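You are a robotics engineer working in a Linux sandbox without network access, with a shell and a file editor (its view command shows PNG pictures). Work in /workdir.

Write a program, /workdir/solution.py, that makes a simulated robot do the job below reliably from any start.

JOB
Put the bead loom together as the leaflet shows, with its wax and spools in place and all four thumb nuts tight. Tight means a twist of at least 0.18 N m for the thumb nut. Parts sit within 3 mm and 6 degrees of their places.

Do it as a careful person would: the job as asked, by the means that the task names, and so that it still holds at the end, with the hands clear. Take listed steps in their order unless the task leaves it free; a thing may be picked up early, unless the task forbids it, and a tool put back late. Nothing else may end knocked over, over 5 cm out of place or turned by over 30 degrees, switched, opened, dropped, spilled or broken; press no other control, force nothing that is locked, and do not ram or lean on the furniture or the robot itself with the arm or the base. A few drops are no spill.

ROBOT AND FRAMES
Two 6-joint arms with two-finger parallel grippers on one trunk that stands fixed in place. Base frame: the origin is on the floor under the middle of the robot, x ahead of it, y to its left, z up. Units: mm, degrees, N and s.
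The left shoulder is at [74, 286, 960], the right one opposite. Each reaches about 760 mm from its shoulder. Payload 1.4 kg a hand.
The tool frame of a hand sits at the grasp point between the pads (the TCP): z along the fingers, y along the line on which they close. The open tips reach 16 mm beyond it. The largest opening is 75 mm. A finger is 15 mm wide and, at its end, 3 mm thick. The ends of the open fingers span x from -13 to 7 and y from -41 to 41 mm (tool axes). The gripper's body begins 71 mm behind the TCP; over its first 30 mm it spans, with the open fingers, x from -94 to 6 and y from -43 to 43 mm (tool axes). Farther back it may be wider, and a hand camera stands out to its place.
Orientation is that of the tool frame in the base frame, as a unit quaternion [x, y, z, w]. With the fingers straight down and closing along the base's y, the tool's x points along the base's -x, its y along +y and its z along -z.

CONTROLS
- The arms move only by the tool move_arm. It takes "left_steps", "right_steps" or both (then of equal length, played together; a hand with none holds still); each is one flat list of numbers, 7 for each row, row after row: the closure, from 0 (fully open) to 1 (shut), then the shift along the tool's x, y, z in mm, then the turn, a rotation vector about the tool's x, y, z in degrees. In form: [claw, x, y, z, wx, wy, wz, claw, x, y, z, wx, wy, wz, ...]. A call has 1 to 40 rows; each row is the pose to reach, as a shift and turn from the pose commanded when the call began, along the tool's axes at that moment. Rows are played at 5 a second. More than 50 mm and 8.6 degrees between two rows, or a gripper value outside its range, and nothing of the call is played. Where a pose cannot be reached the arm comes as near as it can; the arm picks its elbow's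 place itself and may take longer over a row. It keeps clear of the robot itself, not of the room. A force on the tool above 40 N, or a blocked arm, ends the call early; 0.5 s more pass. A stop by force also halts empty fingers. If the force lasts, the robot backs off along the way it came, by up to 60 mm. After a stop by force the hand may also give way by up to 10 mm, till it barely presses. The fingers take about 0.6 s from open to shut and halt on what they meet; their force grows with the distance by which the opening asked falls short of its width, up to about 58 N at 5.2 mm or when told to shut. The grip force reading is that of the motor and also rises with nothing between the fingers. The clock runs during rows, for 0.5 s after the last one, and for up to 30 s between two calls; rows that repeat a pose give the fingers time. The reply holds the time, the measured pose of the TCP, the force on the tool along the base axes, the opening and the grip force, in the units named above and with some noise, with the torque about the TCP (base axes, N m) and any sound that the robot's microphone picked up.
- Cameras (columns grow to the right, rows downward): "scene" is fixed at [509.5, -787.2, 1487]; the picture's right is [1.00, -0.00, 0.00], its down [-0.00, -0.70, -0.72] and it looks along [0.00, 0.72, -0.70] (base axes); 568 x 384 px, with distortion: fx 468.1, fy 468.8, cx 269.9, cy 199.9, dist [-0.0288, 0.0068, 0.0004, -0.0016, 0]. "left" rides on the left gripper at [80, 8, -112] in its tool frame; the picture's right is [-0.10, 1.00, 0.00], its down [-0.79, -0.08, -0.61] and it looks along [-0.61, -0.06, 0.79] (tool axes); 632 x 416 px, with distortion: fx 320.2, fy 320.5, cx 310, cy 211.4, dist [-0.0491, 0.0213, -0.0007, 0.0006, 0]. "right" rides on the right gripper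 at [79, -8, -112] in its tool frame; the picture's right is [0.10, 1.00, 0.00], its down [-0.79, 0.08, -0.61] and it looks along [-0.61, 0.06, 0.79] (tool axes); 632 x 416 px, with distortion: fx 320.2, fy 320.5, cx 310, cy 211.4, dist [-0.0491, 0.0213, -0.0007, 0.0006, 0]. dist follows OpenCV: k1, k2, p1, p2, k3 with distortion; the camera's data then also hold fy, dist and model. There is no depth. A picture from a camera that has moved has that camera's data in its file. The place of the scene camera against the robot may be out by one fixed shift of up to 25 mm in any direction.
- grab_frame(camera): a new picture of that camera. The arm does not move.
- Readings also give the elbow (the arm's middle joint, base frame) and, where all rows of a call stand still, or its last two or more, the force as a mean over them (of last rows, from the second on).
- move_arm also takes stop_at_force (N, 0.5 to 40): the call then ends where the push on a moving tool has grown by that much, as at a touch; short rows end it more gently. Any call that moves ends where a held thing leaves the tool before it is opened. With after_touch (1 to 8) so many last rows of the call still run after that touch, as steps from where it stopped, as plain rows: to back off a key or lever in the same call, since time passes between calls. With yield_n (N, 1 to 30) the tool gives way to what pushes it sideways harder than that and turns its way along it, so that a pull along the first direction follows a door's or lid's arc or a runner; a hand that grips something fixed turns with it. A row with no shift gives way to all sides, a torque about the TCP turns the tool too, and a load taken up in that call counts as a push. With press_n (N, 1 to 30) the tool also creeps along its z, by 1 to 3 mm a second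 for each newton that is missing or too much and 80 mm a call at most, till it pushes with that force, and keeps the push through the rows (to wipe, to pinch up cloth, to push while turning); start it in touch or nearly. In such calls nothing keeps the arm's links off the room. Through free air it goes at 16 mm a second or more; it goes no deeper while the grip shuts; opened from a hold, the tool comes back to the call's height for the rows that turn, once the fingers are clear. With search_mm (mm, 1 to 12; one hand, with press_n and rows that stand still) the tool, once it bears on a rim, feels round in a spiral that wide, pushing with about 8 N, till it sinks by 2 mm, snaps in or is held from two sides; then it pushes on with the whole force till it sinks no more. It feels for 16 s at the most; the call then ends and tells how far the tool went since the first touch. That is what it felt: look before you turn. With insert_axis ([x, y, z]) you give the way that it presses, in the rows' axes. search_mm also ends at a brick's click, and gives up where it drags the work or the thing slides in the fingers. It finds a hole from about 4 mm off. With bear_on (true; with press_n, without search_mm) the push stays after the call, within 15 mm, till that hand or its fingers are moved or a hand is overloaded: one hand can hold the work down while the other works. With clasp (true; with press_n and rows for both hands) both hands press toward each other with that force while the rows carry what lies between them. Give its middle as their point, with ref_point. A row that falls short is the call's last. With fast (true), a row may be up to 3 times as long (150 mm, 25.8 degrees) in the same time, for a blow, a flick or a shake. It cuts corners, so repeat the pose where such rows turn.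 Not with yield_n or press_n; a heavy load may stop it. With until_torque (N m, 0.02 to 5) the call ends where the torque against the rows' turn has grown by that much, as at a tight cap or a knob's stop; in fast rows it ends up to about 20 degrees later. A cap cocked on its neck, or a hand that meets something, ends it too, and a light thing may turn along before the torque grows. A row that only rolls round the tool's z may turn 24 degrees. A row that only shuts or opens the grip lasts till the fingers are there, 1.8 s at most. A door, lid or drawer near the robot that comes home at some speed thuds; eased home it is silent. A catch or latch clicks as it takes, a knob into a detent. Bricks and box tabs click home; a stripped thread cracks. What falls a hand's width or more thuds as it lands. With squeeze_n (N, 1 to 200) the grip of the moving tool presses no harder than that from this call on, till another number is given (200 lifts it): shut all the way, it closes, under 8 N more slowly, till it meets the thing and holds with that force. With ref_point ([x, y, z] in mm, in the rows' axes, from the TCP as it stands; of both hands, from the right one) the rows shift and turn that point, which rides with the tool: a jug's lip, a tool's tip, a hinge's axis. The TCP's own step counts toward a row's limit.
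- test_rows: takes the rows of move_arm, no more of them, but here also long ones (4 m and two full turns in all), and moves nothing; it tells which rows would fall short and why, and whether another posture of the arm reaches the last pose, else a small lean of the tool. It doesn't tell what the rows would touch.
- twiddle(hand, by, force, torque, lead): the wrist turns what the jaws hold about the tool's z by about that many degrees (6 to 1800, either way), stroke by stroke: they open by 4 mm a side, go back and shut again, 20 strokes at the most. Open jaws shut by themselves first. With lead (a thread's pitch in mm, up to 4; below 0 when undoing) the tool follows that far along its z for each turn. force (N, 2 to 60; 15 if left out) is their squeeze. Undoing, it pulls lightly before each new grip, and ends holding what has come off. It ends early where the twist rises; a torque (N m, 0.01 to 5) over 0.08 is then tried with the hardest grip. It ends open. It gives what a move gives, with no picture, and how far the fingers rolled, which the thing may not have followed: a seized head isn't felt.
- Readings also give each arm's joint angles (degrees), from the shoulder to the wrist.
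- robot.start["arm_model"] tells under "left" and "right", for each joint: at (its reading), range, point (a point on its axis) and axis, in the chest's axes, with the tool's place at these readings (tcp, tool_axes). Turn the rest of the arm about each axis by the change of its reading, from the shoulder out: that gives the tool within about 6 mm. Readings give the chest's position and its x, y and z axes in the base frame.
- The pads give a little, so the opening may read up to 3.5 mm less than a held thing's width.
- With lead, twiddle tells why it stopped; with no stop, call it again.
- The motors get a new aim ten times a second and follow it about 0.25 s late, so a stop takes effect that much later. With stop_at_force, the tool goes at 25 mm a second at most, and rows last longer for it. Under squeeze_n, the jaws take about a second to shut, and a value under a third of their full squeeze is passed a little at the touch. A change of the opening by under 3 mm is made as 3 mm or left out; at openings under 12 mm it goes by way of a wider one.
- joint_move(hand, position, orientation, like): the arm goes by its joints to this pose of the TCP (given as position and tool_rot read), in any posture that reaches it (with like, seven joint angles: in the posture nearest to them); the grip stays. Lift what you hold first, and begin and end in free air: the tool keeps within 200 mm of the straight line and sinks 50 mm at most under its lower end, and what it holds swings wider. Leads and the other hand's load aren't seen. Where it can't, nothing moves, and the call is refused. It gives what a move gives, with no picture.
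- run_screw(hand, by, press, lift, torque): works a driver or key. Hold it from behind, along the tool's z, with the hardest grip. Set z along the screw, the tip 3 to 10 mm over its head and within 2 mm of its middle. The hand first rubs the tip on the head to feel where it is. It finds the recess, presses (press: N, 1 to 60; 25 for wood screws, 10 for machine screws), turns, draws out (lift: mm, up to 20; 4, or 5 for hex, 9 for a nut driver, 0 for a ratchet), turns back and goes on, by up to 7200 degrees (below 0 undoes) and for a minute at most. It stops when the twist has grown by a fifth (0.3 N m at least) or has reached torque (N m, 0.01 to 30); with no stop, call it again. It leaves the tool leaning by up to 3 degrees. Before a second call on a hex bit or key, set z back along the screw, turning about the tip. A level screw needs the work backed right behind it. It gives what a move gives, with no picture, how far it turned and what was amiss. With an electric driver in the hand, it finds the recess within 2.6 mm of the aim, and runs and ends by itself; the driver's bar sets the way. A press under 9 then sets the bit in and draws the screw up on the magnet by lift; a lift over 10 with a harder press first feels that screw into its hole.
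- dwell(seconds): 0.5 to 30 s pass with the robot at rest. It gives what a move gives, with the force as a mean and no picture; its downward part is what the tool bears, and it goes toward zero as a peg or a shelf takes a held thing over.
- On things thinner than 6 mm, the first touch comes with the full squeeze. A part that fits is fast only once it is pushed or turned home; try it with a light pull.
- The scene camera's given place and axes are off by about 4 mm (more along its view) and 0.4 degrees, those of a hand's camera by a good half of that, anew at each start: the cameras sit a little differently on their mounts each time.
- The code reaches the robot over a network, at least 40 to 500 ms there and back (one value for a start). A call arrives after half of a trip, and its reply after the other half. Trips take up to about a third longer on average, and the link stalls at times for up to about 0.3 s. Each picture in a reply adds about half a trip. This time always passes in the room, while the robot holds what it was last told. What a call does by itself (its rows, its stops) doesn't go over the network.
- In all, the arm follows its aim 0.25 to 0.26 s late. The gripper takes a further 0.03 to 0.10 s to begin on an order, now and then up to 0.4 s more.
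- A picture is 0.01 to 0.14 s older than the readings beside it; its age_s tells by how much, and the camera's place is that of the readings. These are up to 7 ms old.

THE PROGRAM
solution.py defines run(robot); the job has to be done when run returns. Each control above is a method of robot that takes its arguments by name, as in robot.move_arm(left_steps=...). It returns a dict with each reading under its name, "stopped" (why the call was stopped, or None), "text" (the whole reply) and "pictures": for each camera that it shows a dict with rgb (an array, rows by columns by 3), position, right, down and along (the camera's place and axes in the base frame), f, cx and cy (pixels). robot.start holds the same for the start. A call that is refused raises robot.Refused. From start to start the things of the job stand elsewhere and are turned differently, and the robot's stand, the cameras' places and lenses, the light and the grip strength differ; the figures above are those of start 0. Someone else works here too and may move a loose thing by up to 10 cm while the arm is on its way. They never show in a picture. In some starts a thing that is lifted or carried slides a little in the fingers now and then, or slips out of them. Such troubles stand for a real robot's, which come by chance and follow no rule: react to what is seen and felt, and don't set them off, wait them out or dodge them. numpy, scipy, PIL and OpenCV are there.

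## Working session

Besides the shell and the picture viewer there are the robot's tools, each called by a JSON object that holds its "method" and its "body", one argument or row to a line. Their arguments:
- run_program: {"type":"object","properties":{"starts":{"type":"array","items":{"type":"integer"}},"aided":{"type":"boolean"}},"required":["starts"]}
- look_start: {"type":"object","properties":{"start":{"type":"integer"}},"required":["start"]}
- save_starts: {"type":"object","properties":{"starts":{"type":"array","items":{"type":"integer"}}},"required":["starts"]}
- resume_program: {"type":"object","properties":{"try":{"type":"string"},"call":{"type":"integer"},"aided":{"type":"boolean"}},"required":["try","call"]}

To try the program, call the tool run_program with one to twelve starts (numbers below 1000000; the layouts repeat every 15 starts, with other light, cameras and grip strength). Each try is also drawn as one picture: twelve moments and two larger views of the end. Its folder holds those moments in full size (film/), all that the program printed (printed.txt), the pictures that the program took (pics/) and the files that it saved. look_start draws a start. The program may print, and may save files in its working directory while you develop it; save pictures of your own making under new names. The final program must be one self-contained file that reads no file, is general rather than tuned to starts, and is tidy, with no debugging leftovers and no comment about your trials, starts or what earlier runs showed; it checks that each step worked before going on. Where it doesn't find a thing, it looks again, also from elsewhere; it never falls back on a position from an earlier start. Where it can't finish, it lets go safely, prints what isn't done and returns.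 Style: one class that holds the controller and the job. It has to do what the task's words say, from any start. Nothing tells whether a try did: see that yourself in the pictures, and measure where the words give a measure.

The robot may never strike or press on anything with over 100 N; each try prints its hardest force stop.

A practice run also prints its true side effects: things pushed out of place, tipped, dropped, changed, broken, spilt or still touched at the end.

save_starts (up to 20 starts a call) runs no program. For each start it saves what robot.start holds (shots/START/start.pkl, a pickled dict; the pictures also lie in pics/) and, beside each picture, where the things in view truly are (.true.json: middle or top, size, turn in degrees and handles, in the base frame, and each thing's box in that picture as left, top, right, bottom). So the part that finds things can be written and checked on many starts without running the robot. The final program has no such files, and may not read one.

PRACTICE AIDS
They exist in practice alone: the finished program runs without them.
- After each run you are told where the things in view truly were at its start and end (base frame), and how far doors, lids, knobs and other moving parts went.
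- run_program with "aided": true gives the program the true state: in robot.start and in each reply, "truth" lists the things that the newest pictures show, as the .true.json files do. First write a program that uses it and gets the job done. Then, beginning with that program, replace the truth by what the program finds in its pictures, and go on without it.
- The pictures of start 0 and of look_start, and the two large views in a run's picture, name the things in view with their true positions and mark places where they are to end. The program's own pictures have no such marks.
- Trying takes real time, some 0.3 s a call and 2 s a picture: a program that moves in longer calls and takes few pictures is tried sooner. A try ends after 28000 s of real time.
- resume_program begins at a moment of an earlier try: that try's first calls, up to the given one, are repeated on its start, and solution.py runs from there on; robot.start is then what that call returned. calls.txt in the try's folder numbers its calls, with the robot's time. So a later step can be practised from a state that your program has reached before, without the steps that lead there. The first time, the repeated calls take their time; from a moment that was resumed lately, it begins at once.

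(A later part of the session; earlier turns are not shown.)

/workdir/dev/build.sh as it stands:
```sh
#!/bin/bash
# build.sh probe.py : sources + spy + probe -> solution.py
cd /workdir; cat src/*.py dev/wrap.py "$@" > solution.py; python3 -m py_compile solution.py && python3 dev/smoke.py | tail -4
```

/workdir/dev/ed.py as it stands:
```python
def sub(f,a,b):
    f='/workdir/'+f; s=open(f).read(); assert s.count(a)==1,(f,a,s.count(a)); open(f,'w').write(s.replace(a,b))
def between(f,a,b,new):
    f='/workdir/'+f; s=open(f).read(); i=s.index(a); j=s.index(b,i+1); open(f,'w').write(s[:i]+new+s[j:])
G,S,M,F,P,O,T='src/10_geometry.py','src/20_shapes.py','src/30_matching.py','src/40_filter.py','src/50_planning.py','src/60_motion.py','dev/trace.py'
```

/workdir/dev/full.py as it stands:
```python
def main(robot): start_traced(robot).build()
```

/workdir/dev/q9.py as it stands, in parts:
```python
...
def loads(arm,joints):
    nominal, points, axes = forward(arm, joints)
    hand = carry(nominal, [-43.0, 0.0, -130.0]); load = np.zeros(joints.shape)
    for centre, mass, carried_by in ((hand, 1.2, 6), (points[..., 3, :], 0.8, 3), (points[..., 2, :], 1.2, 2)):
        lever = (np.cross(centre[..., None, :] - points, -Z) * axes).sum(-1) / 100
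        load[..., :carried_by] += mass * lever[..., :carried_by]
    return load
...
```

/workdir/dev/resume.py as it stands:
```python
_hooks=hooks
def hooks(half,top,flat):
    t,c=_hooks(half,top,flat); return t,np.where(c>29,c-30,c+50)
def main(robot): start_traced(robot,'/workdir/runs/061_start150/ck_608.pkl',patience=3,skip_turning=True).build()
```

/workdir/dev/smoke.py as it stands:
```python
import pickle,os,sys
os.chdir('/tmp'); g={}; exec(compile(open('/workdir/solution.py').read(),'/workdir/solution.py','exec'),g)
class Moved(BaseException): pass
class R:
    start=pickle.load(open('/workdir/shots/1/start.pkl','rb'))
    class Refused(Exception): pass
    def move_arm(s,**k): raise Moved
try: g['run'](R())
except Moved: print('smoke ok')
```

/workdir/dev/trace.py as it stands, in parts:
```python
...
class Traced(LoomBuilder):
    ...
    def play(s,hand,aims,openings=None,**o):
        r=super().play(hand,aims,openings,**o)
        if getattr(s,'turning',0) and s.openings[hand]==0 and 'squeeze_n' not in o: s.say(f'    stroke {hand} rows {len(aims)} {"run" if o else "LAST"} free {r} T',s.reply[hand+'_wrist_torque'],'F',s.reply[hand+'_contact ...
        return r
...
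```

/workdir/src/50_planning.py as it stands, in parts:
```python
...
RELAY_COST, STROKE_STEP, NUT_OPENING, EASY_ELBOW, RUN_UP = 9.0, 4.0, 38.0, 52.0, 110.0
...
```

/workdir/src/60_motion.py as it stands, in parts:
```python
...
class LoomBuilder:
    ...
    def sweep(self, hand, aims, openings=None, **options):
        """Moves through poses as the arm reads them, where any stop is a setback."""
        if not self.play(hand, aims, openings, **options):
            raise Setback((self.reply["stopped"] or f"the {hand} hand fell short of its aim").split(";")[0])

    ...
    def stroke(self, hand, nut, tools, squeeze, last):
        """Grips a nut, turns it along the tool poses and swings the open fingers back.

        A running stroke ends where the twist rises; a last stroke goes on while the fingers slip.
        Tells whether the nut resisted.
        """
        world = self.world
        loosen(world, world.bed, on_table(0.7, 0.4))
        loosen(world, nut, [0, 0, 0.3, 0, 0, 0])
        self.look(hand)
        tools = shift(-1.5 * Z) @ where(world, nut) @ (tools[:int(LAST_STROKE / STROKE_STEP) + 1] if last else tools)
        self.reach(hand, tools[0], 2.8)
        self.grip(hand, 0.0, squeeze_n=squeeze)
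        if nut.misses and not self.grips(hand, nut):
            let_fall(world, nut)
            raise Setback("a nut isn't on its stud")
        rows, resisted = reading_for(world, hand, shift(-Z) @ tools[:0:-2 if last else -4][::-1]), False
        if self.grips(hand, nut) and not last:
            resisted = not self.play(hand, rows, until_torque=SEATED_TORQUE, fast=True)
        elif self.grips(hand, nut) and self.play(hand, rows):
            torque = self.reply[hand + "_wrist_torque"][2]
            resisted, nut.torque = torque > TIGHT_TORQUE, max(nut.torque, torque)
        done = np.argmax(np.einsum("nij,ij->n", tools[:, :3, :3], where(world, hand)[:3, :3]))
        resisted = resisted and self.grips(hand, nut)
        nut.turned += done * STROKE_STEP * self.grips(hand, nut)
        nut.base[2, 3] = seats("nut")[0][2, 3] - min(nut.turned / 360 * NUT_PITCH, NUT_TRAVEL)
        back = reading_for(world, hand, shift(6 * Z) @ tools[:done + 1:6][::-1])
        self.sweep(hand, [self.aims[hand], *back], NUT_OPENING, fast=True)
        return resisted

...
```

```bash
cd /workdir; grep -n -B6 -A4 "out of reach" runs/061_start141/trace.txt | cut -c1-330 | head -48; grep -n -B5 -A3 "other arm" runs/061_start136/trace.txt | cut -c1-300
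```

```text
249-[485 804s]     stroke left rows 14 run free True T [-0.14, -0.41, 0.14] F [-11.2, 2.2, -2.9] w 25.6 z 817.4 1792.0 ([516.0, 227.0, 825.0], 162.0, 0) [([465.0, 147.0, 784.0], 90.0, 0)]
250-[490 810s]   reached in 2 bed64 res82 nut68 err [-1.2  0.1 -2.3] elbow 69
251-      [493] move_arm stopped in row 3 (left hand): the torque grew by the amount asked; the commanded pose is now the measured one ['stopped in row 3 (left hand): the torque grew by the amount asked; the commanded pose is now the measured one']
252-[493 817s]     stroke left rows 14 run free False T [-0.23, 0.11, -0.11] F [4.1, -0.4, 1.6] w 25.2 z 816.8 2016.0 ([515.0, 227.0, 824.0], -11.0, 0) [([465.0, 147.0, 784.0], 90.0, 0)]
253-[498 823s]   reached in 2 bed65 res82 nut71 err [0.6 0.6 0.6] elbow 69
254-[500 826s]     stroke left rows 7 LAST free True T [0.19, 0.32, 0.51] F [9.3, -1.9, 1.8] w 25.2 z 816.3 2204.0 ([516.0, 227.0, 824.0], -22.0, 0) [([465.0, 147.0, 784.0], 90.0, 0)]
255:      [501] move_arm None ["left hand out of reach, approached as far as the arm can: row 1 (row 1: the arm can't take that pose from this posture; short by 0.0 mm and 4.0 degrees)"]
256-[502 828s]   tightened 2256.0 ([516.0, 227.0, 824.0], -22.0, 0) PAST SEAT 35.0 bed [([465.0, 147.0, 784.0], 90.0, 0)]
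257-Setback: the left hand fell short of its aim.
258-[504 833s]       settled in 2 F [2.1, -1.2, 0.1]
259-[504 833s] CHECKPOINT nut
260-[504 833s] TIGHTEN ([516.0, 227.0, 824.0], -22.0, 0)
261-[509 840s]   reached in 1 bed64 res81 nut71 err [ 0.3 -0.5  2.6] elbow 69
262-      [511] move_arm stopped in row 2 (left hand): the torque grew by the amount asked; the commanded pose is now the measured one ['stopped in row 2 (left hand): the torque grew by the amount asked; the commanded pose is now the measured one']
263-[511 842s]     stroke left rows 14 run free False T [-0.03, 0.03, -0.33] F [-0.8, 1.2, -0.9] w 25.6 z 816.4 2256.0 ([516.0, 227.0, 824.0], -12.0, 0) [([465.0, 147.0, 784.0], 90.0, 0)]
264-[515 846s]   reached in 2 bed64 res79 nut67 err [-1.7  0.6 -2. ] elbow 70
265-[517 849s]     stroke left rows 7 LAST free True T [0.2, 0.39, 0.64] F [14.5, -3.0, 0.7] w 25.2 z 816.4 2260.0 ([515.0, 227.0, 824.0], -22.0, 0) [([465.0, 147.0, 784.0], 90.0, 0)]
266:      [518] move_arm None ["left hand out of reach, approached as far as the arm can: row 1 (row 1: the arm can't take that pose from this posture; short by 0.0 mm and 4.0 degrees)"]
267-[519 851s]   tightened 2312.0 ([515.0, 227.0, 824.0], -22.0, 0) PAST SEAT 0.0 bed [([465.0, 147.0, 784.0], 90.0, 0)]
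268-Setback: the left hand fell short of its aim.
269-[521 857s]       settled in 2 F [-2.6, 0.1, -0.1]
270-[521 857s] CHECKPOINT nut
271-[521 857s] TIGHTEN ([515.0, 227.0, 824.0], -22.0, 0)
272-[526 864s]   reached in 1 bed64 res80 nut70 err [-0.3 -2.1  1.3] elbow 69
273-      [528] move_arm stopped in row 2 (left hand): the torque grew by the amount asked; the commanded pose is now the measured one ['stopped in row 2 (left hand): the torque grew by the amount asked; the commanded pose is now the measured one']
274-[528 866s]     stroke left rows 14 run free False T [-0.05, 0.11, -0.14] F [-0.5, 0.8, -0.8] w 25.9 z 816.3 2312.0 ([515.0, 227.0, 824.0], -22.0, 0) [([465.0, 147.0, 784.0], 90.0, 0)]
275-[531 869s]   reached in 1 bed64 res81 nut68 err [ 0.2 -0.4  1.6] elbow 69
276-[533 872s]     stroke left rows 7 LAST free True T [0.08, -0.06, 0.53] F [-9.7, 0.8, 0.1] w 25.2 z 816.3 2316.0 ([515.0, 227.0, 824.0], -23.0, 0) [([465.0, 147.0, 784.0], 90.0, 0)]
277:      [534] move_arm None ["left hand out of reach, approached as far as the arm can: row 1 (row 1: the arm can't take that pose from this posture; short by 0.0 mm and 3.0 degrees)"]
278-[535 874s]   tightened 2368.0 ([515.0, 227.0, 824.0], -23.0, 0) PAST SEAT 1.0 bed [([465.0, 147.0, 784.0], 90.0, 0)]
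279-Setback: the left hand fell short of its aim.
280-[537 879s]       settled in 2 F [-11.9, 1.8, -2.2]
281-[537 879s] CHECKPOINT nut
282-[537 879s] TIGHTEN ([515.0, 227.0, 824.0], -23.0, 0)
283-[543 887s]   reached in 2 bed62 res80 nut68 err [ 1.1  0.3 -0.3] elbow 70
284-      [545] move_arm stopped in row 2 (left hand): the torque grew by the amount asked; the commanded pose is now the measured one ['stopped in row 2 (left hand): the torque grew by the amount asked; the commanded pose is now the measured one']
285-[545 889s]     stroke left rows 13 run free False T [0.05, 0.3, -0.18] F [0.3, -0.2, 0.9] w 25.2 z 816.5 2368.0 ([515.0, 227.0, 824.0], -23.0, 0) [([465.0, 147.0, 784.0], 90.0, 0)]
286-[548 892s]   reached in 1 bed59 res81 nut70 err [1.6 0.3 2.2] elbow 69
287-[550 895s]     stroke left rows 7 LAST free True T [0.14, 0.25, 0.47] F [13.1, -1.0, 2.3] w 25.9 z 816.4 2372.0 ([515.0, 227.0, 824.0], -24.0, 0) [([465.0, 147.0, 784.0], 90.0, 0)]
288:      [551] move_arm None ["left hand out of reach, approached as far as the arm can: row 1 (row 1: the arm can't take that pose from this posture; short by 0.0 mm and 4.0 degrees)"]
289-[552 897s]   tightened 2424.0 ([515.0, 227.0, 824.0], -24.0, 0) PAST SEAT 1.0 bed [([465.0, 147.0, 784.0], 90.0, 0)]
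290-Setback: the left hand fell short of its aim.
291-[554 902s]       settled in 2 F [0.4, 0.4, 0.5]
292-[554 902s] CHECKPOINT nut
--
378-[774 1253s]     stroke left rows 15 run free True T [0.0, 0.32, 0.09] F [5.1, -2.4, 2.6] w 25.6 z 816.6 1888.0 ([415.0, 228.0, 825.0], 86.0, 0) [([465.0, 148.0, 784.0], 90.0, 0)]
379-[779 1259s]   reached in 2 bed60 res77 nut62 err [-0.8  0.6 -1. ] elbow 111
380-      [781] move_arm stopped in row 5 (left hand): the torque grew by the amount asked; the commanded pose is now the measured one ['stopped in row 5 (left hand): the torque grew by the amount asked; the commanded pose is now the measured one']
65-[108 183s]       down shake 0.0 [ 1.3  0.2 -0.9] a0.2 F [1.0, 1.2, 1.0] ([410.0, 239.0, 781.0], 90.0, 0)
66-[111 186s]   seat side True 0.81/254 [ 1.5  0.5 -0.5] a0.5
67-[111 186s]   released bed64 com69 com65 nut69 nut70 ([410.0, 239.0, 781.0], 90.0, 0) bed [([460.0, 240.0, 784.0], -90.0, 0)]
68-[111 186s] CHECKPOINT side
69-[111 186s] SEARCH side [([410.0, 239.0, 781.0], 90.0, 0), ([620.0, -57.0, 763.0], 91.0, 0)]
70:      [134] move_arm None ['left hand out of reach, approached as far as the arm can: row 32 (row 32: the arm would meet the other arm; short by 7.0 mm and 1.0 degrees)']
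71-[157 293s]   searched [(0, [621.0, -58.0, 740.0], -89, np.float64(0.79))] [([410.0, 239.0, 781.0], 90.0, 0), ([620.0, -57.0, 763.0], 91.0, 0)]
72-[157 293s] CHECKPOINT side
73-[157 293s] TAKE side left cost 7.4 lean 50 grip [-30.   0.  37.] askew [ 0. 16.] at [621. -58. 740.] -> seat [ 0. 50.] true ([620.0, -57.0, 763.0], 91.0, 0)
```

```bash
cd /workdir; grep -n "" runs/061_start140/trace.txt | sed -n 63,125p | cut -c1-175 | grep -v "shake 0.925\|shake 1.05" | awk 'NR%1==0' | tail -42; cat dev/show.py | head -30
```

```text
81:[110 173s]       down shake 0.0 [ 0.6 -0.9  9.3] a0.4 F [0.1, 0.3, 1.2] ([474.0, -132.0, 777.0], -38.0, 0)
82:[111 174s]       down shake 0.0 [ 0.4 -1.   5.2] a0.5 F [0.8, -0.2, 0.2] ([474.0, -132.0, 774.0], -37.0, 1)
83:[112 175s]       down shake 0.0 [ 2.1 -3.   5.2] a1.2 F [-1.4, 0.0, 3.0] ([476.0, -131.0, 774.0], -37.0, 2)
85:[114 177s]     load 0.75/107  in hand [1.8 0.1 7.7 0.1 2.8 0. ] rel [ 2.1 -3.5  5.7] a2.0 bed 0.63 ([476.0, -131.0, 774.0], -37.0, 2)
87:[115 180s]   LOWER FAILED
88:Setback: the wax doesn't go into its place.
89:[117 186s] SET ASIDE right
90:[119 190s]     load 0.76/107  in hand  rel [ 0.2 -1.7 29.7] a0.4 bed 0.52 ([328.0, 83.0, 780.0], 13.0, 0)
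91:[121 193s]     load 0.76/107  in hand  rel [-0.7 -2.5 12.9] a0.2 bed 0.64 ([328.0, 82.0, 764.0], 13.0, 0)
92:[123 196s]     load 0.75/107  in hand  rel [ 0.9 -0.7 11.7] a0.3 bed 0.58 ([327.0, 84.0, 763.0], 13.0, 1)
93:[124 198s]       down shake 0.0 [ 1.6 -0.8  8.9] a0.5 F [-0.3, 0.2, -0.1] ([327.0, 84.0, 760.0], 13.0, 0)
94:[125 199s]       down shake 0.0 [-0.6  0.1  5. ] a0.3 F [1.3, 1.7, 1.0] ([326.0, 83.0, 756.0], 13.0, 1)
95:[126 200s]       down shake 0.0 [-0.4  0.1  0.5] a0.3 F [1.5, 2.7, 0.4] ([325.0, 83.0, 751.0], 13.0, 0)
96:[129 203s]   released bed53 res74 rol68 rol69 wax71 ([325.0, 82.0, 750.0], 13.0, 0) bed [([470.0, -134.0, 784.0], -102.0, 0)]
97:[129 203s] CHECKPOINT wax
98:[129 203s] TAKE wax right cost 0.9 lean 0 grip [-3.  0. 25.] askew  at [324.  81. 740.] -> seat [0. 0.] true ([325.0, 82.0, 750.0], 13.0, 0)
99:[134 214s]       settled in 3 F [1.1, 1.5, 0.3]
100:[137 218s]   reached in 2 res80 rol50 rol47 wax68 nut74 err [0.1 1.  1.7] elbow 77
101:[140 222s]     load 0.71/124  in hand [ 1.8  0.2 -0.1  0.3 -0.5 -0. ] rel [178.8 190.4  25.5] a1.1 bed None ([325.0, 82.0, 794.0], 13.0, 1)
102:[140 222s]   taken, width 31.2 ([325.0, 82.0, 794.0], 13.0, 1)
103:[142 228s]     load 0.73/124  in hand [ 1.8  0.2  0.1  0.5 -0.7 -0. ] rel [ 1.3 -0.6 38.2] a0.4 bed 0.75 ([471.0, -133.0, 806.0], -26.0, 1)
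104:[144 231s]     load 0.71/124  in hand [ 1.7  0.2  0.1  0.6 -0.5 -0. ] rel [ 1.  -0.2 18.1] a0.1 bed 0.75 ([470.0, -133.0, 786.0], -25.0, 0)
105:[145 234s]       down shake 0.0 [ 0.9 -1.3 14.6] a0.2 F [-0.3, 0.4, 1.5] ([471.0, -132.0, 783.0], -25.0, 1)
106:[146 235s]       down shake 0.0 [-0.3 -0.2  9.7] a0.1 F [1.5, -0.1, 1.2] ([470.0, -133.0, 778.0], -25.0, 1)
107:[147 236s]       down shake 0.0 [ 0.4 -0.3  6.2] a0.2 F [0.5, -0.1, 1.6] ([470.0, -133.0, 774.0], -25.0, 1)
108:[148 236s]       down shake 0.0 [-0.6 -0.   2.2] a0.1 F [-0.5, 0.0, 0.4] ([470.0, -133.0, 770.0], -25.0, 1)
109:[149 237s]       down shake 0.0 [0.8 0.9 0.3] a0.1 F [6.0, 3.1, 0.1] ([470.0, -133.0, 768.0], -25.0, 0)
110:[152 240s]   seat wax True 0.73/147 [0.  0.4 0.4] a2.3
111:[152 240s]   released bed76 res79 nut77 ([470.0, -133.0, 768.0], -25.0, 0) bed [([470.0, -134.0, 784.0], -102.0, 0)]
112:[152 240s] CHECKPOINT spool
113:[152 240s] TAKE spool right cost 1.0 lean 0 grip [-3.  0. 35.] askew  at [ 348. -490.  740.] -> seat [-49.   0.] true ([348.0, -485.0, 760.0], 162.0, 0)
114:[158 252s]   reached in 2 com78 com69 spo76 spo77 nut69 nut74 nut74 err [ 0.3 -0.1  0.8] elbow 114
115:[161 256s]     load 0.75/124  in hand [ 0.7  0.2 -0.2  0.4 -0.4 -0. ] rel [-321.3   43.2   46.5] a0.7 bed None ([347.0, -484.0, 825.0], 161.0, 1)
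116:[161 256s]   taken, width 26.2 ([347.0, -484.0, 825.0], 161.0, 1)
117:[163 262s]     load 0.77/122  in hand [ 0.7  0.3 -0.1  0.5 -0.5 -0. ] rel [ 0.4  0.8 50.3] a0.5 bed 0.74 ([458.0, -181.0, 830.0], -145.0, 1)
118:[165 265s]     load 0.79/125  in hand [ 0.6  0.3 -0.1  0.5 -0.5 -0. ] rel [ 0.9  0.9 33.6] a0.1 bed 0.75 ([459.0, -180.0, 813.0], -145.0, 0)
119:[166 267s]       down shake 0.0 [ 0.6 -1.4 28.1] a0.1 F [-1.2, 0.1, -0.3] ([461.0, -180.0, 807.0], -145.0, 1)
120:[167 268s]       down shake 0.0 [-0.2  1.  21.1] a0.1 F [2.3, 0.6, 0.6] ([458.0, -181.0, 800.0], -145.0, 1)
121:[168 270s]       down shake 0.0 [ 0.2 -0.5 19.2] a0.4 F [-1.0, -0.1, 2.2] ([460.0, -180.0, 799.0], -145.0, 1)
122:[169 270s]       down shake 0.0 [ 0.  -0.5 18.8] a0.4 F [-1.7, -1.0, 2.9] ([460.0, -180.0, 798.0], -145.0, 1)
124:[171 273s]     load 0.78/122  in hand [ 0.7  0.3 -0.   0.5 -0.6 -0. ] rel [ 0.2 -0.1 10.8] a0.4 bed 0.75 ([459.0, -181.0, 790.0], -146.0, 1)
125:[172 275s]       down shake 0.0 [ 0.3 -0.4 -1.2] a0.3 F [1.2, 0.2, 1.4] ([460.0, -181.0, 778.0], -146.0, 1)
"""show.py run call[,call..] [scale] [crop x0,y0,x1,y1] : pictures with the beliefs after each look"""
from lib import *
import os
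def load_run(run):
    d=[x for x in sorted(glob.glob('/workdir/runs/*')) if os.path.basename(x).startswith(run)][0]
    log,bel=pickle.loads(b''.join(open(f,'rb').read() for f in sorted(glob.glob(d+'/log.pkl*'))))
    first=open((glob.glob(d+'/trace.txt')+[d+'/printed.txt'])[0]).read()
    import re
    m=re.search(r'RESUMED (\d+)',first); n0=int(m.group(1)) if m else 0
    return d,log,bel,n0
def picture(log,i,cam=None):
    name,k,r=log[i]; p=dict(r['pictures'][cam or k['camera']])
    if np.asarray(p['rgb']).ndim<3: p['rgb']=cv2.imdecode(p['rgb'],1)
    return p
def mod(k): return SHAPES[k] if isinstance(k,str) else [m for m in FALLEN[k[0]] if m.fall==k[1]][0]
def drawn(log,bel,i,k=2,draw=True):
    cam,C,parts=bel[i]; view=read_picture(picture(log,i,cam))
    im=cv2.resize(view.image.astype(np.uint8)[:,:,::-1],None,fx=k,fy=k,interpolation=cv2.INTER_CUBIC); back=inverse(C); S=[(mod(p[0]),back@p[1]) for p in parts]
    for kind,P,seen,sup in parts if draw else []:
        _,px,_=visible_edges(view,mod(kind),back@P,S,5.0)
        for u in px: cv2.circle(im,tuple(np.round(((u+.5)*k-.5)*16).astype(int)),18,(0,255,0) if seen else (255,0,255),-1,cv2.LINE_AA,4)
        if len(px): cv2.putText(im,str(kind)+(' %.2f'%sup if sup else ''),tuple(np.maximum(px.min(0)*k,12).astype(int)),0,.5,(0,0,0),1,cv2.LINE_AA)
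    return im
if __name__=='__main__':
    d,log,bel,n0=load_run(sys.argv[1]); ims=[]
    k=float(sys.argv[3]) if len(sys.argv)>3 else 1.4
    for c in sys.argv[2].split(','):
        raw=c.endswith('r'); c=int(c.rstrip('r')); i=min(bel,key=lambda j:abs(j-(c-n0)+.1)); im=drawn(log,bel,i,k,not raw)
        if len(sys.argv)>4: x0,y0,x1,y1=[int(k*int(v)) for v in sys.argv[4].split(',')]; im=im[y0:y1,x0:x1].copy()
        cv2.putText(im,str(i+n0),(5,im.shape[0]-8),0,.7,(0,255,255),2); ims.append(im)
```

```bash
cd /workdir; cat > /tmp/a3.py <<'E'
import pickle,glob,sys
def load(r):
    return pickle.loads(b''.join(open(f,'rb').read() for f in sorted(glob.glob(f'/workdir/runs/{r}/log.pkl*'))))
if __name__=='__main__':
    log,_=load('061_start141')
    for i in (498,499,500,501,503):
        n,k,r=log[i]; print(i,{a:(b if a[-5:]!='steps' else [round(x,1) for x in b[-7:]]+[len(b)//7]) for a,b in k.items()},r['left_position'],r['left_joint angles'],r['left_grip_width'])
E
python3 /tmp/a3.py; grep -h "out of reach" runs/0[3-6]*/trace.txt | sed 's/.*as far as the arm can: //' | sed 's/[0-9]\+\.[0-9] mm/N mm/; s/[0-9]\+\.[0-9] degrees/N degrees/' | cut -c1-150| sort | uniq -c | sort -rn | head -20
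```

```text
498 {'left_steps': [0.5, 1.6, -0.2, 2.5, 0.0, 0.0, 0.0, 3]} [519.5, 228.1, 840.6] [6.7, 47.1, 0.0, 69.2, 66.7, 97.7, 113.7] 38.2
499 {'left_steps': [1.0, 0.0, 0.0, 0.0, 0.0, 0.0, 0.0, 2], 'squeeze_n': 46.0} [519.0, 228.1, 840.7] [6.7, 47.1, 0.0, 69.2, 66.8, 97.6, 113.6] 25.6
500 {'left_steps': [1.0, -1.4, 4.0, -1.6, 10.0, 0.6, 55.4, 7]} [519.4, 228.5, 841.0] [6.5, 46.5, 0.0, 70.2, 56.6, 96.7, 60.6] 25.2
501 {'left_steps': [0.5, -4.7, -2.3, -6.6, -9.9, -0.6, -55.4, 4], 'fast': True} [519.4, 229.3, 840.8] [6.4, 46.5, 0.0, 70.2, 56.6, 96.7, 61.0] 38.2
503 {'left_steps': [0.5, -9.3, -2.3, -58.2, 0.0, -0.0, 0.0, 12]} [513.0, 227.1, 895.2] [6.8, 43.2, 0.0, 63.5, 66.9, 96.5, 60.8] 38.2
      9 row 1 (row 1: the arm can't take that pose from this posture; short by N mm and N degrees)"]
      1 row 32 (row 32: the arm would meet the other arm; short by N mm and N degrees)']
      1 row 3 (row 3: the arm is stretched; short by N mm and N degrees)']
```

```bash
cd /workdir; grep -l "row 1: the arm can't" runs/0[3-6]*/trace.txt; grep -h -B1 "row 1: the arm can't" runs/0[3-6]*/trace.txt | grep -v "row 1:" | cut -c1-70; cd dev; python3 - <<'E'
from ed import *
sub(O,'''        self.sweep(hand, [self.aims[hand], *back], NUT_OPENING, fast=True)
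''','''        if not self.play(hand, [self.aims[hand], *back], NUT_OPENING, fast=True):
            self.sweep(hand, back, fast=True)
''')
E
echo "def main(robot): start_traced(robot,'/workdir/runs/061_start150/ck_608.pkl',patience=3,skip_turning=True,drops=0).build()" > resume.py; cd ..; dev/build.sh dev/trace.py dev/resume.py
```

```text
runs/053_start66/trace.txt
runs/053_start75/trace.txt
runs/061_start141/trace.txt
[661 1181s]     stroke left rows 7 LAST free True T [0.13, 0.11, 0.72]
--
[1295 1911s]   reached in 4 bed21! nut34 err [3.2 0.7 6.5] elbow 73
--
[1316 1944s]   reached in 4 bed62 res69 nut36 err [0.2 1.5 7.5] elbow 
--
[2309 3237s]   reached in 4 bed61 nut35 err [1.3 0.3 8.5] elbow 71
--
[500 826s]     stroke left rows 7 LAST free True T [0.19, 0.32, 0.51] 
--
[517 849s]     stroke left rows 7 LAST free True T [0.2, 0.39, 0.64] F
--
[533 872s]     stroke left rows 7 LAST free True T [0.08, -0.06, 0.53]
--
[550 895s]     stroke left rows 7 LAST free True T [0.14, 0.25, 0.47] 
--
[787 1271s]     stroke left rows 7 LAST free True T [0.04, 0.27, 0.31]
real time 3 cpu 4
smoke ok
```

{"method": "resume_program", "body": {
  "try": "061_start150",
  "call": 608,
  "aided": true
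}}

```text
start 150: the program ran to its end; ended at 1273 s after 55 calls; force stops 0; side effects: none; picture: runs/063_start150/film.png
truly, at the start (base frame, mm): loom bed middle [443.0, -31.0, 784.0], turned -47.0 degrees; thread wax middle [547.0, -338.0, 750.0], turned -149.0 degrees; warp spool middle [621.0, -196.0, 760.0], turned -11.0 degrees; loom side middle [507.0, 104.0, 763.0], turned 126.0 degrees; warp roller middle [222.0, 193.0, 763.0], turned -70.0 degrees; comb bar middle [729.0, -364.0, 749.0], turned -179.0 degrees; warp spool middle [603.0, -286.0, 760.0], turned -105.0 degrees; loom side middle [540.0, 189.0, 763.0], turned -46.0 degrees; warp roller middle [243.0, 136.0, 763.0], turned -70.0 degrees; comb bar middle [671.0, -89.0, 749.0], turned -132.0 degrees; thumb nut middle [299.0, -42.0, 748.0], turned -47.0 degrees; thumb nut middle [310.0, -118.0, 748.0], turned 111.0 degrees; thumb nut middle [448.0, -235.0, 748.0], turned 70.0 degrees; thumb nut middle [760.0, -183.0, 748.0], turned -40.0 degrees; sealed bead pot middle [389.0, 615.0, 779.0], turned -45.0 degrees; sealed bead pot middle [459.0, 559.0, 779.0], turned -45.0 degrees
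truly, at the end (base frame, mm): loom bed middle [443.0, -31.0, 784.0], turned -48.0 degrees; thread wax middle [442.0, -31.0, 768.0], turned -113.0 degrees; warp spool middle [475.0, -67.0, 778.0], turned 15.0 degrees; loom side middle [406.0, -65.0, 781.0], turned 132.0 degrees; warp roller middle [363.0, 55.0, 789.0], turned -48.0 degrees; comb bar middle [495.0, -90.0, 813.0], turned -47.0 degrees; warp spool middle [409.0, 5.0, 778.0], turned -69.0 degrees; loom side middle [480.0, 2.0, 781.0], turned -48.0 degrees; warp roller middle [522.0, -119.0, 789.0], turned -48.0 degrees; comb bar middle [389.0, 28.0, 813.0], turned -48.0 degrees; thumb nut middle [426.0, 62.0, 824.0], turned 110.0 degrees; thumb nut middle [352.0, -5.0, 824.0], turned -72.0 degrees; thumb nut middle [459.0, -124.0, 824.0], turned -134.0 degrees; thumb nut middle [533.0, -56.0, 830.0], turned -118.0 degrees; sealed bead pot middle [389.0, 615.0, 779.0], turned -45.0 degrees; sealed bead pot middle [459.0, 559.0, 779.0], turned -45.0 degrees
[650 1246s]   NOTE looked again nut 2 0.63
The loom is assembled.
real time 114 cpu 14
```

```bash
cd /workdir; grep -v "stroke\|CHECKPOINT" runs/063_start150/trace.txt | cut -c1-200 | head -30; echo "def main(robot):
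    b=start_traced(robot,'/workdir/runs/061_start141/ck_504.pkl',patience=3); b.advance('nut')" > dev/resume.py; dev/build.sh dev/trace.py dev/resume.py
```

```text
RESUMED 608
[608 0s] TAKE nut right cost 14.1 lean 57 grip [-10.   0.  22.] askew  at [ 765. -185.  740.] -> SPOT [ 493. -259.] true ([760.0, -183.0, 748.0], -40.0, 0)
[614 1188s]       settled in 3 F [1.7, -0.1, 1.4]
[617 1192s]   reached in 2 nut56 err [-0.2 -0.  -0. ] elbow 40
[620 1196s]     load 0.55/82  in hand [ 0.2 -0.1 -0.4 -0.2  0.4 -0. ] rel [274.   29.2  31. ] a1.9 bed None ([756.0, -184.0, 779.0], -39.0, 1)
[620 1196s]   taken, width 25.5 ([756.0, -184.0, 779.0], -39.0, 1)
[622 1200s]     load 0.42/111  in hand [ 0.2 -0.1 -0.4 -0.1  0.3 -0. ] rel [-4.5  0.1 23.2] a1.3 bed 0.57 ([485.0, -258.0, 771.0], -6.0, 1)
[624 1204s]     load 0.44/112  in hand [ 0.2 -0.1 -0.4 -0.   0.3 -0. ] rel [-2.4 -0.3  9. ] a0.8 bed 0.60 ([487.0, -259.0, 757.0], -6.0, 0)
[625 1207s]       down shake 0.0 [-0.2 -0.2  1. ] a0.4 F [-2.5, 0.8, 0.6] ([489.0, -258.0, 749.0], -6.0, 0)
[628 1210s]   released bed59 nut61 ([489.0, -259.0, 748.0], -6.0, 0) bed [([443.0, -31.0, 784.0], -48.0, 0)]
[628 1210s] TAKE nut right cost 1.7 lean 20 grip [-6.  0. 23.] askew  at [ 493. -260.  740.] -> seat [80. 50.] true ([489.0, -259.0, 748.0], -6.0, 0)
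[634 1221s]   reached in 2 bed50 nut70 err [-0.  -0.4  0.6] elbow 104
[637 1225s]     load 0.67/105  in hand [0.5 0.1 0.  0.1 1.3 0. ] rel [ 119.1 -170.5  -41.5] a1.6 bed 0.50 ([487.0, -259.0, 789.0], -6.0, 1)
[637 1225s]   taken, width 25.5 ([487.0, -259.0, 789.0], -6.0, 1)
[639 1230s]     load 0.67/105  in hand [0.4 0.1 0.  0.1 1.5 0. ] rel [-3.6  0.6 33.4] a0.5 bed 0.61 ([529.0, -54.0, 865.0], 9.0, 1)
[641 1234s]     load 0.69/105  in hand [0.4 0.1 0.  0.1 1.6 0. ] rel [-2.1 -1.3 15.2] a0.4 bed 0.61 ([529.0, -57.0, 847.0], 9.0, 1)
[642 1236s]       down shake 0.0 [-1.1  0.9 11.2] a0.1 F [-10.2, -6.5, -1.0] ([531.0, -56.0, 843.0], 9.0, 1)
[643 1237s]       down shake 0.0 [0.8 1.4 8.5] a0.3 F [7.5, 5.6, 0.5] ([532.0, -56.0, 839.0], 9.0, 2)
[644 1238s]       down shake 0.0 [0.4 0.3 4.9] a0.0 F [0.6, 1.1, 0.5] ([531.0, -56.0, 836.0], 9.0, 1)
[645 1240s]       down shake 0.0 [1.7 1.7 0.6] a0.7 F [1.0, 0.7, 0.1] ([533.0, -57.0, 832.0], 9.0, 1)
[648 1243s]   seat nut True 0.35/141 [ 0.6  1.7 -1.6] a1.3
[650 1246s]   NOTE looked again nut 2 0.63
[650 1246s]   released bed63 nut63 ([533.0, -56.0, 830.0], 9.0, 0) bed [([443.0, -31.0, 784.0], -48.0, 0)]
[650 1246s] TIGHTEN ([533.0, -56.0, 830.0], 9.0, 0)
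[656 1256s]   reached in 2 bed50 res72 nut66 err [ 1.4 -0.5  1.8] elbow 54
Thumb nut tight: 6.4 turns, 0.00 N m at the wrist.
[661 1265s]   tightened 2300 ([533.0, -56.0, 830.0], -118.0, 0) PAST SEAT 127.0 bed [([443.0, -31.0, 784.0], -48.0, 0)]
The loom is assembled.
real time 1 cpu 1
smoke ok
```

{"method": "resume_program", "body": {
  "try": "061_start141",
  "call": 504,
  "aided": true
}}

```text
start 141: the program ran to its end; ended at 874 s after 26 calls; force stops 0; side effects: none; picture: runs/064_start141/film.png
truly, at the start (base frame, mm): loom bed middle [465.0, 147.0, 784.0], turned 90.0 degrees; thread wax middle [299.0, 181.0, 750.0], turned -136.0 degrees; warp spool middle [443.0, -202.0, 760.0], turned -39.0 degrees; loom side middle [633.0, 282.0, 763.0], turned -104.0 degrees; warp roller middle [477.0, 471.0, 763.0], turned -89.0 degrees; comb bar middle [450.0, -85.0, 749.0], turned -47.0 degrees; warp spool middle [336.0, -8.0, 760.0], turned -2.0 degrees; loom side middle [631.0, -13.0, 763.0], turned -94.0 degrees; warp roller middle [478.0, 411.0, 763.0], turned -89.0 degrees; comb bar middle [545.0, -173.0, 749.0], turned -16.0 degrees; thumb nut middle [264.0, -12.0, 748.0], turned 54.0 degrees; thumb nut middle [305.0, -77.0, 748.0], turned 151.0 degrees; thumb nut middle [299.0, 275.0, 748.0], turned 69.0 degrees; thumb nut middle [413.0, -276.0, 748.0], turned -105.0 degrees; roller rest middle [478.0, 441.0, 753.0], turned -89.0 degrees
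truly, at the end (base frame, mm): loom bed middle [465.0, 147.0, 784.0], turned 90.0 degrees; thread wax middle [465.0, 148.0, 768.0], turned -10.0 degrees; warp spool middle [464.0, 98.0, 778.0], turned 2.0 degrees; loom side middle [515.0, 147.0, 781.0], turned 90.0 degrees; warp roller middle [465.0, 30.0, 789.0], turned -90.0 degrees; comb bar middle [466.0, 228.0, 813.0], turned -90.0 degrees; warp spool middle [465.0, 196.0, 778.0], turned -141.0 degrees; loom side middle [415.0, 148.0, 781.0], turned -90.0 degrees; warp roller middle [466.0, 265.0, 789.0], turned -91.0 degrees; comb bar middle [465.0, 68.0, 813.0], turned -90.0 degrees; thumb nut middle [264.0, -12.0, 748.0], turned 54.0 degrees; thumb nut middle [515.0, 227.0, 824.0], turned -22.0 degrees; thumb nut middle [515.0, 67.0, 824.0], turned -151.0 degrees; thumb nut middle [415.0, 68.0, 830.0], turned -63.0 degrees; roller rest middle [477.0, 439.0, 753.0], turned -89.0 degrees; leaflet middle [804.0, 194.0, 873.0], turned -92.0 degrees
real time 49 cpu 8
```

```bash
cd /workdir; cut -c1-170 runs/064_start141/trace.txt | tail -12; dev/build.sh dev/trace.py dev/full.py; df -h /workdir | tail -1
```

```text
[517 857s]     load 0.73/107  in hand [ 2.2  0.   0.5  0.2  1.3 -0. ] rel [ 0.5  4.8 33.1] a0.5 bed 0.59 ([419.0, 67.0, 864.0], -63.0, 1)
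[519 862s]       settled in 2 F [0.2, -1.1, -2.3]
[520 862s]     load 0.65/107  in hand [1.7 0.  1.  0.1 1.2 0. ] rel [-0.4 -2.2 15.9] a0.3 bed 0.58 ([413.0, 68.0, 846.0], -63.0, 1)
[521 865s]       down shake 0.0 [-0.6  1.1 12.9] a0.2 F [-6.7, -6.5, -0.7] ([415.0, 69.0, 844.0], -63.0, 1)
[522 866s]       down shake 0.0 [ 0.7 -0.2  8.8] a0.2 F [2.6, 3.8, 0.4] ([414.0, 67.0, 839.0], -63.0, 1)
[523 866s]       down shake 0.0 [-0.6  1.   7.1] a0.4 F [0.2, 0.2, 0.8] ([415.0, 69.0, 838.0], -63.0, 1)
[524 867s]       down shake 0.0 [0.2 0.3 4.7] a0.3 F [-0.1, -0.6, 0.8] ([414.0, 68.0, 835.0], -63.0, 1)
[525 868s]       down shake 0.0 [-0.1  0.3  3.9] a0.4 F [-0.4, -1.6, 1.2] ([414.0, 68.0, 835.0], -63.0, 1)
[526 870s]       down shake 0.925 [ 0.5  0.8 -0.5] a0.4 F [-9.3, -7.1, -0.7] ([415.0, 68.0, 830.0], -63.0, 0)
[527 870s]     load 0.66/107  in hand [ 0.9 -0.1  1.2  0.2  3.  -0. ] rel [ 0.3 -0.1 -0.1] a1.2 bed 0.56 ([415.0, 68.0, 830.0], -63.0, 0)
[530 874s]   seat nut True 0.67/140 [ 1.3 -1.4  1.3] a1.7
[530 874s]   released bed60 res77 nut67 ([415.0, 68.0, 830.0], -63.0, 0) bed [([465.0, 147.0, 784.0], 90.0, 0)]
real time 6 cpu 8
smoke ok
/dev/vda        252G   21G   61G  26% /
```

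```bash
cd /workdir; echo "def main(robot):
    b=Traced.__new__(Traced); vars(b).update(pickle.load(open('/workdir/runs/061_start141/ck_504.pkl','rb'))); b.robot=robot; b.reply=robot.start; print('RESUMED',b.n0)
    b.advance('nut')" > dev/resume.py; dev/build.sh dev/trace.py dev/resume.py
```

```text
File "/workdir/solution.py", line 1894, in look
File "/workdir/solution.py", line 2377, in __getattr__
AttributeError: 'R' object has no attribute 'grab_frame'
real time 1 cpu 1
```

{"method": "resume_program", "body": {
  "try": "061_start141",
  "call": 504,
  "aided": true
}}

```text
start 141: the program ran to its end; ended at 852 s after 16 calls; force stops 0; side effects: none; picture: runs/065_start141/film.png
truly, at the start (base frame, mm): loom bed middle [465.0, 147.0, 784.0], turned 90.0 degrees; thread wax middle [299.0, 181.0, 750.0], turned -136.0 degrees; warp spool middle [443.0, -202.0, 760.0], turned -39.0 degrees; loom side middle [633.0, 282.0, 763.0], turned -104.0 degrees; warp roller middle [477.0, 471.0, 763.0], turned -89.0 degrees; comb bar middle [450.0, -85.0, 749.0], turned -47.0 degrees; warp spool middle [336.0, -8.0, 760.0], turned -2.0 degrees; loom side middle [631.0, -13.0, 763.0], turned -94.0 degrees; warp roller middle [478.0, 411.0, 763.0], turned -89.0 degrees; comb bar middle [545.0, -173.0, 749.0], turned -16.0 degrees; thumb nut middle [264.0, -12.0, 748.0], turned 54.0 degrees; thumb nut middle [305.0, -77.0, 748.0], turned 151.0 degrees; thumb nut middle [299.0, 275.0, 748.0], turned 69.0 degrees; thumb nut middle [413.0, -276.0, 748.0], turned -105.0 degrees; roller rest middle [478.0, 441.0, 753.0], turned -89.0 degrees
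truly, at the end (base frame, mm): loom bed middle [465.0, 147.0, 784.0], turned 90.0 degrees; thread wax middle [465.0, 148.0, 768.0], turned -10.0 degrees; warp spool middle [465.0, 98.0, 778.0], turned 2.0 degrees; loom side middle [516.0, 147.0, 781.0], turned 90.0 degrees; warp roller middle [465.0, 30.0, 789.0], turned -90.0 degrees; comb bar middle [467.0, 228.0, 813.0], turned -90.0 degrees; warp spool middle [466.0, 196.0, 778.0], turned -141.0 degrees; loom side middle [416.0, 148.0, 781.0], turned -90.0 degrees; warp roller middle [466.0, 265.0, 789.0], turned -91.0 degrees; comb bar middle [466.0, 68.0, 813.0], turned -90.0 degrees; thumb nut middle [264.0, -12.0, 748.0], turned 54.0 degrees; thumb nut middle [516.0, 227.0, 824.0], turned -23.0 degrees; thumb nut middle [515.0, 67.0, 824.0], turned -151.0 degrees; thumb nut middle [413.0, -276.0, 748.0], turned -105.0 degrees; roller rest middle [477.0, 439.0, 753.0], turned -89.0 degrees; leaflet middle [804.0, 194.0, 873.0], turned -92.0 degrees
real time 27 cpu 2
```

```bash
cd /workdir; cut -c1-190 runs/065_start141/trace.txt | tail -14; dev/build.sh dev/trace.py dev/full.py
```

```text
RESUMED 504
[504 0s] CHECKPOINT nut
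[504 0s] TIGHTEN ([516.0, 227.0, 824.0], -22.0, 0)
[509 840s]   reached in 1 bed64 res81 nut71 err [-0.3  0.5  2.2] elbow 69
      [7] move_arm stopped in row 2 (left hand): the torque grew by the amount asked; the commanded pose is now the measured one ['stopped in row 2 (left hand): the torque grew by the amount
[511 842s]     stroke left rows 14 run free False T [0.01, -0.38, -0.2] F [-3.2, 0.8, -1.0] w 25.9 z 816.3 2256.0 ([516.0, 227.0, 824.0], -22.0, 0) [([465.0, 147.0, 784.0], 90.0, 0)]
[515 846s]   reached in 2 bed65 res82 nut70 err [-0.5 -0.1 -0.3] elbow 69
[517 849s]     stroke left rows 7 LAST free True T [0.2, 0.23, 0.48] F [11.3, -2.8, 1.8] w 25.2 z 816.3 2260.0 ([516.0, 227.0, 824.0], -23.0, 0) [([465.0, 147.0, 784.0], 90.0, 0)]
Thumb nut tight: 6.4 turns, 0.51 N m at the wrist.
[520 852s]   tightened 2312.0 ([516.0, 227.0, 824.0], -23.0, 0) PAST SEAT 1.0 bed [([465.0, 147.0, 784.0], 90.0, 0)]
real time 6 cpu 7
smoke ok
```

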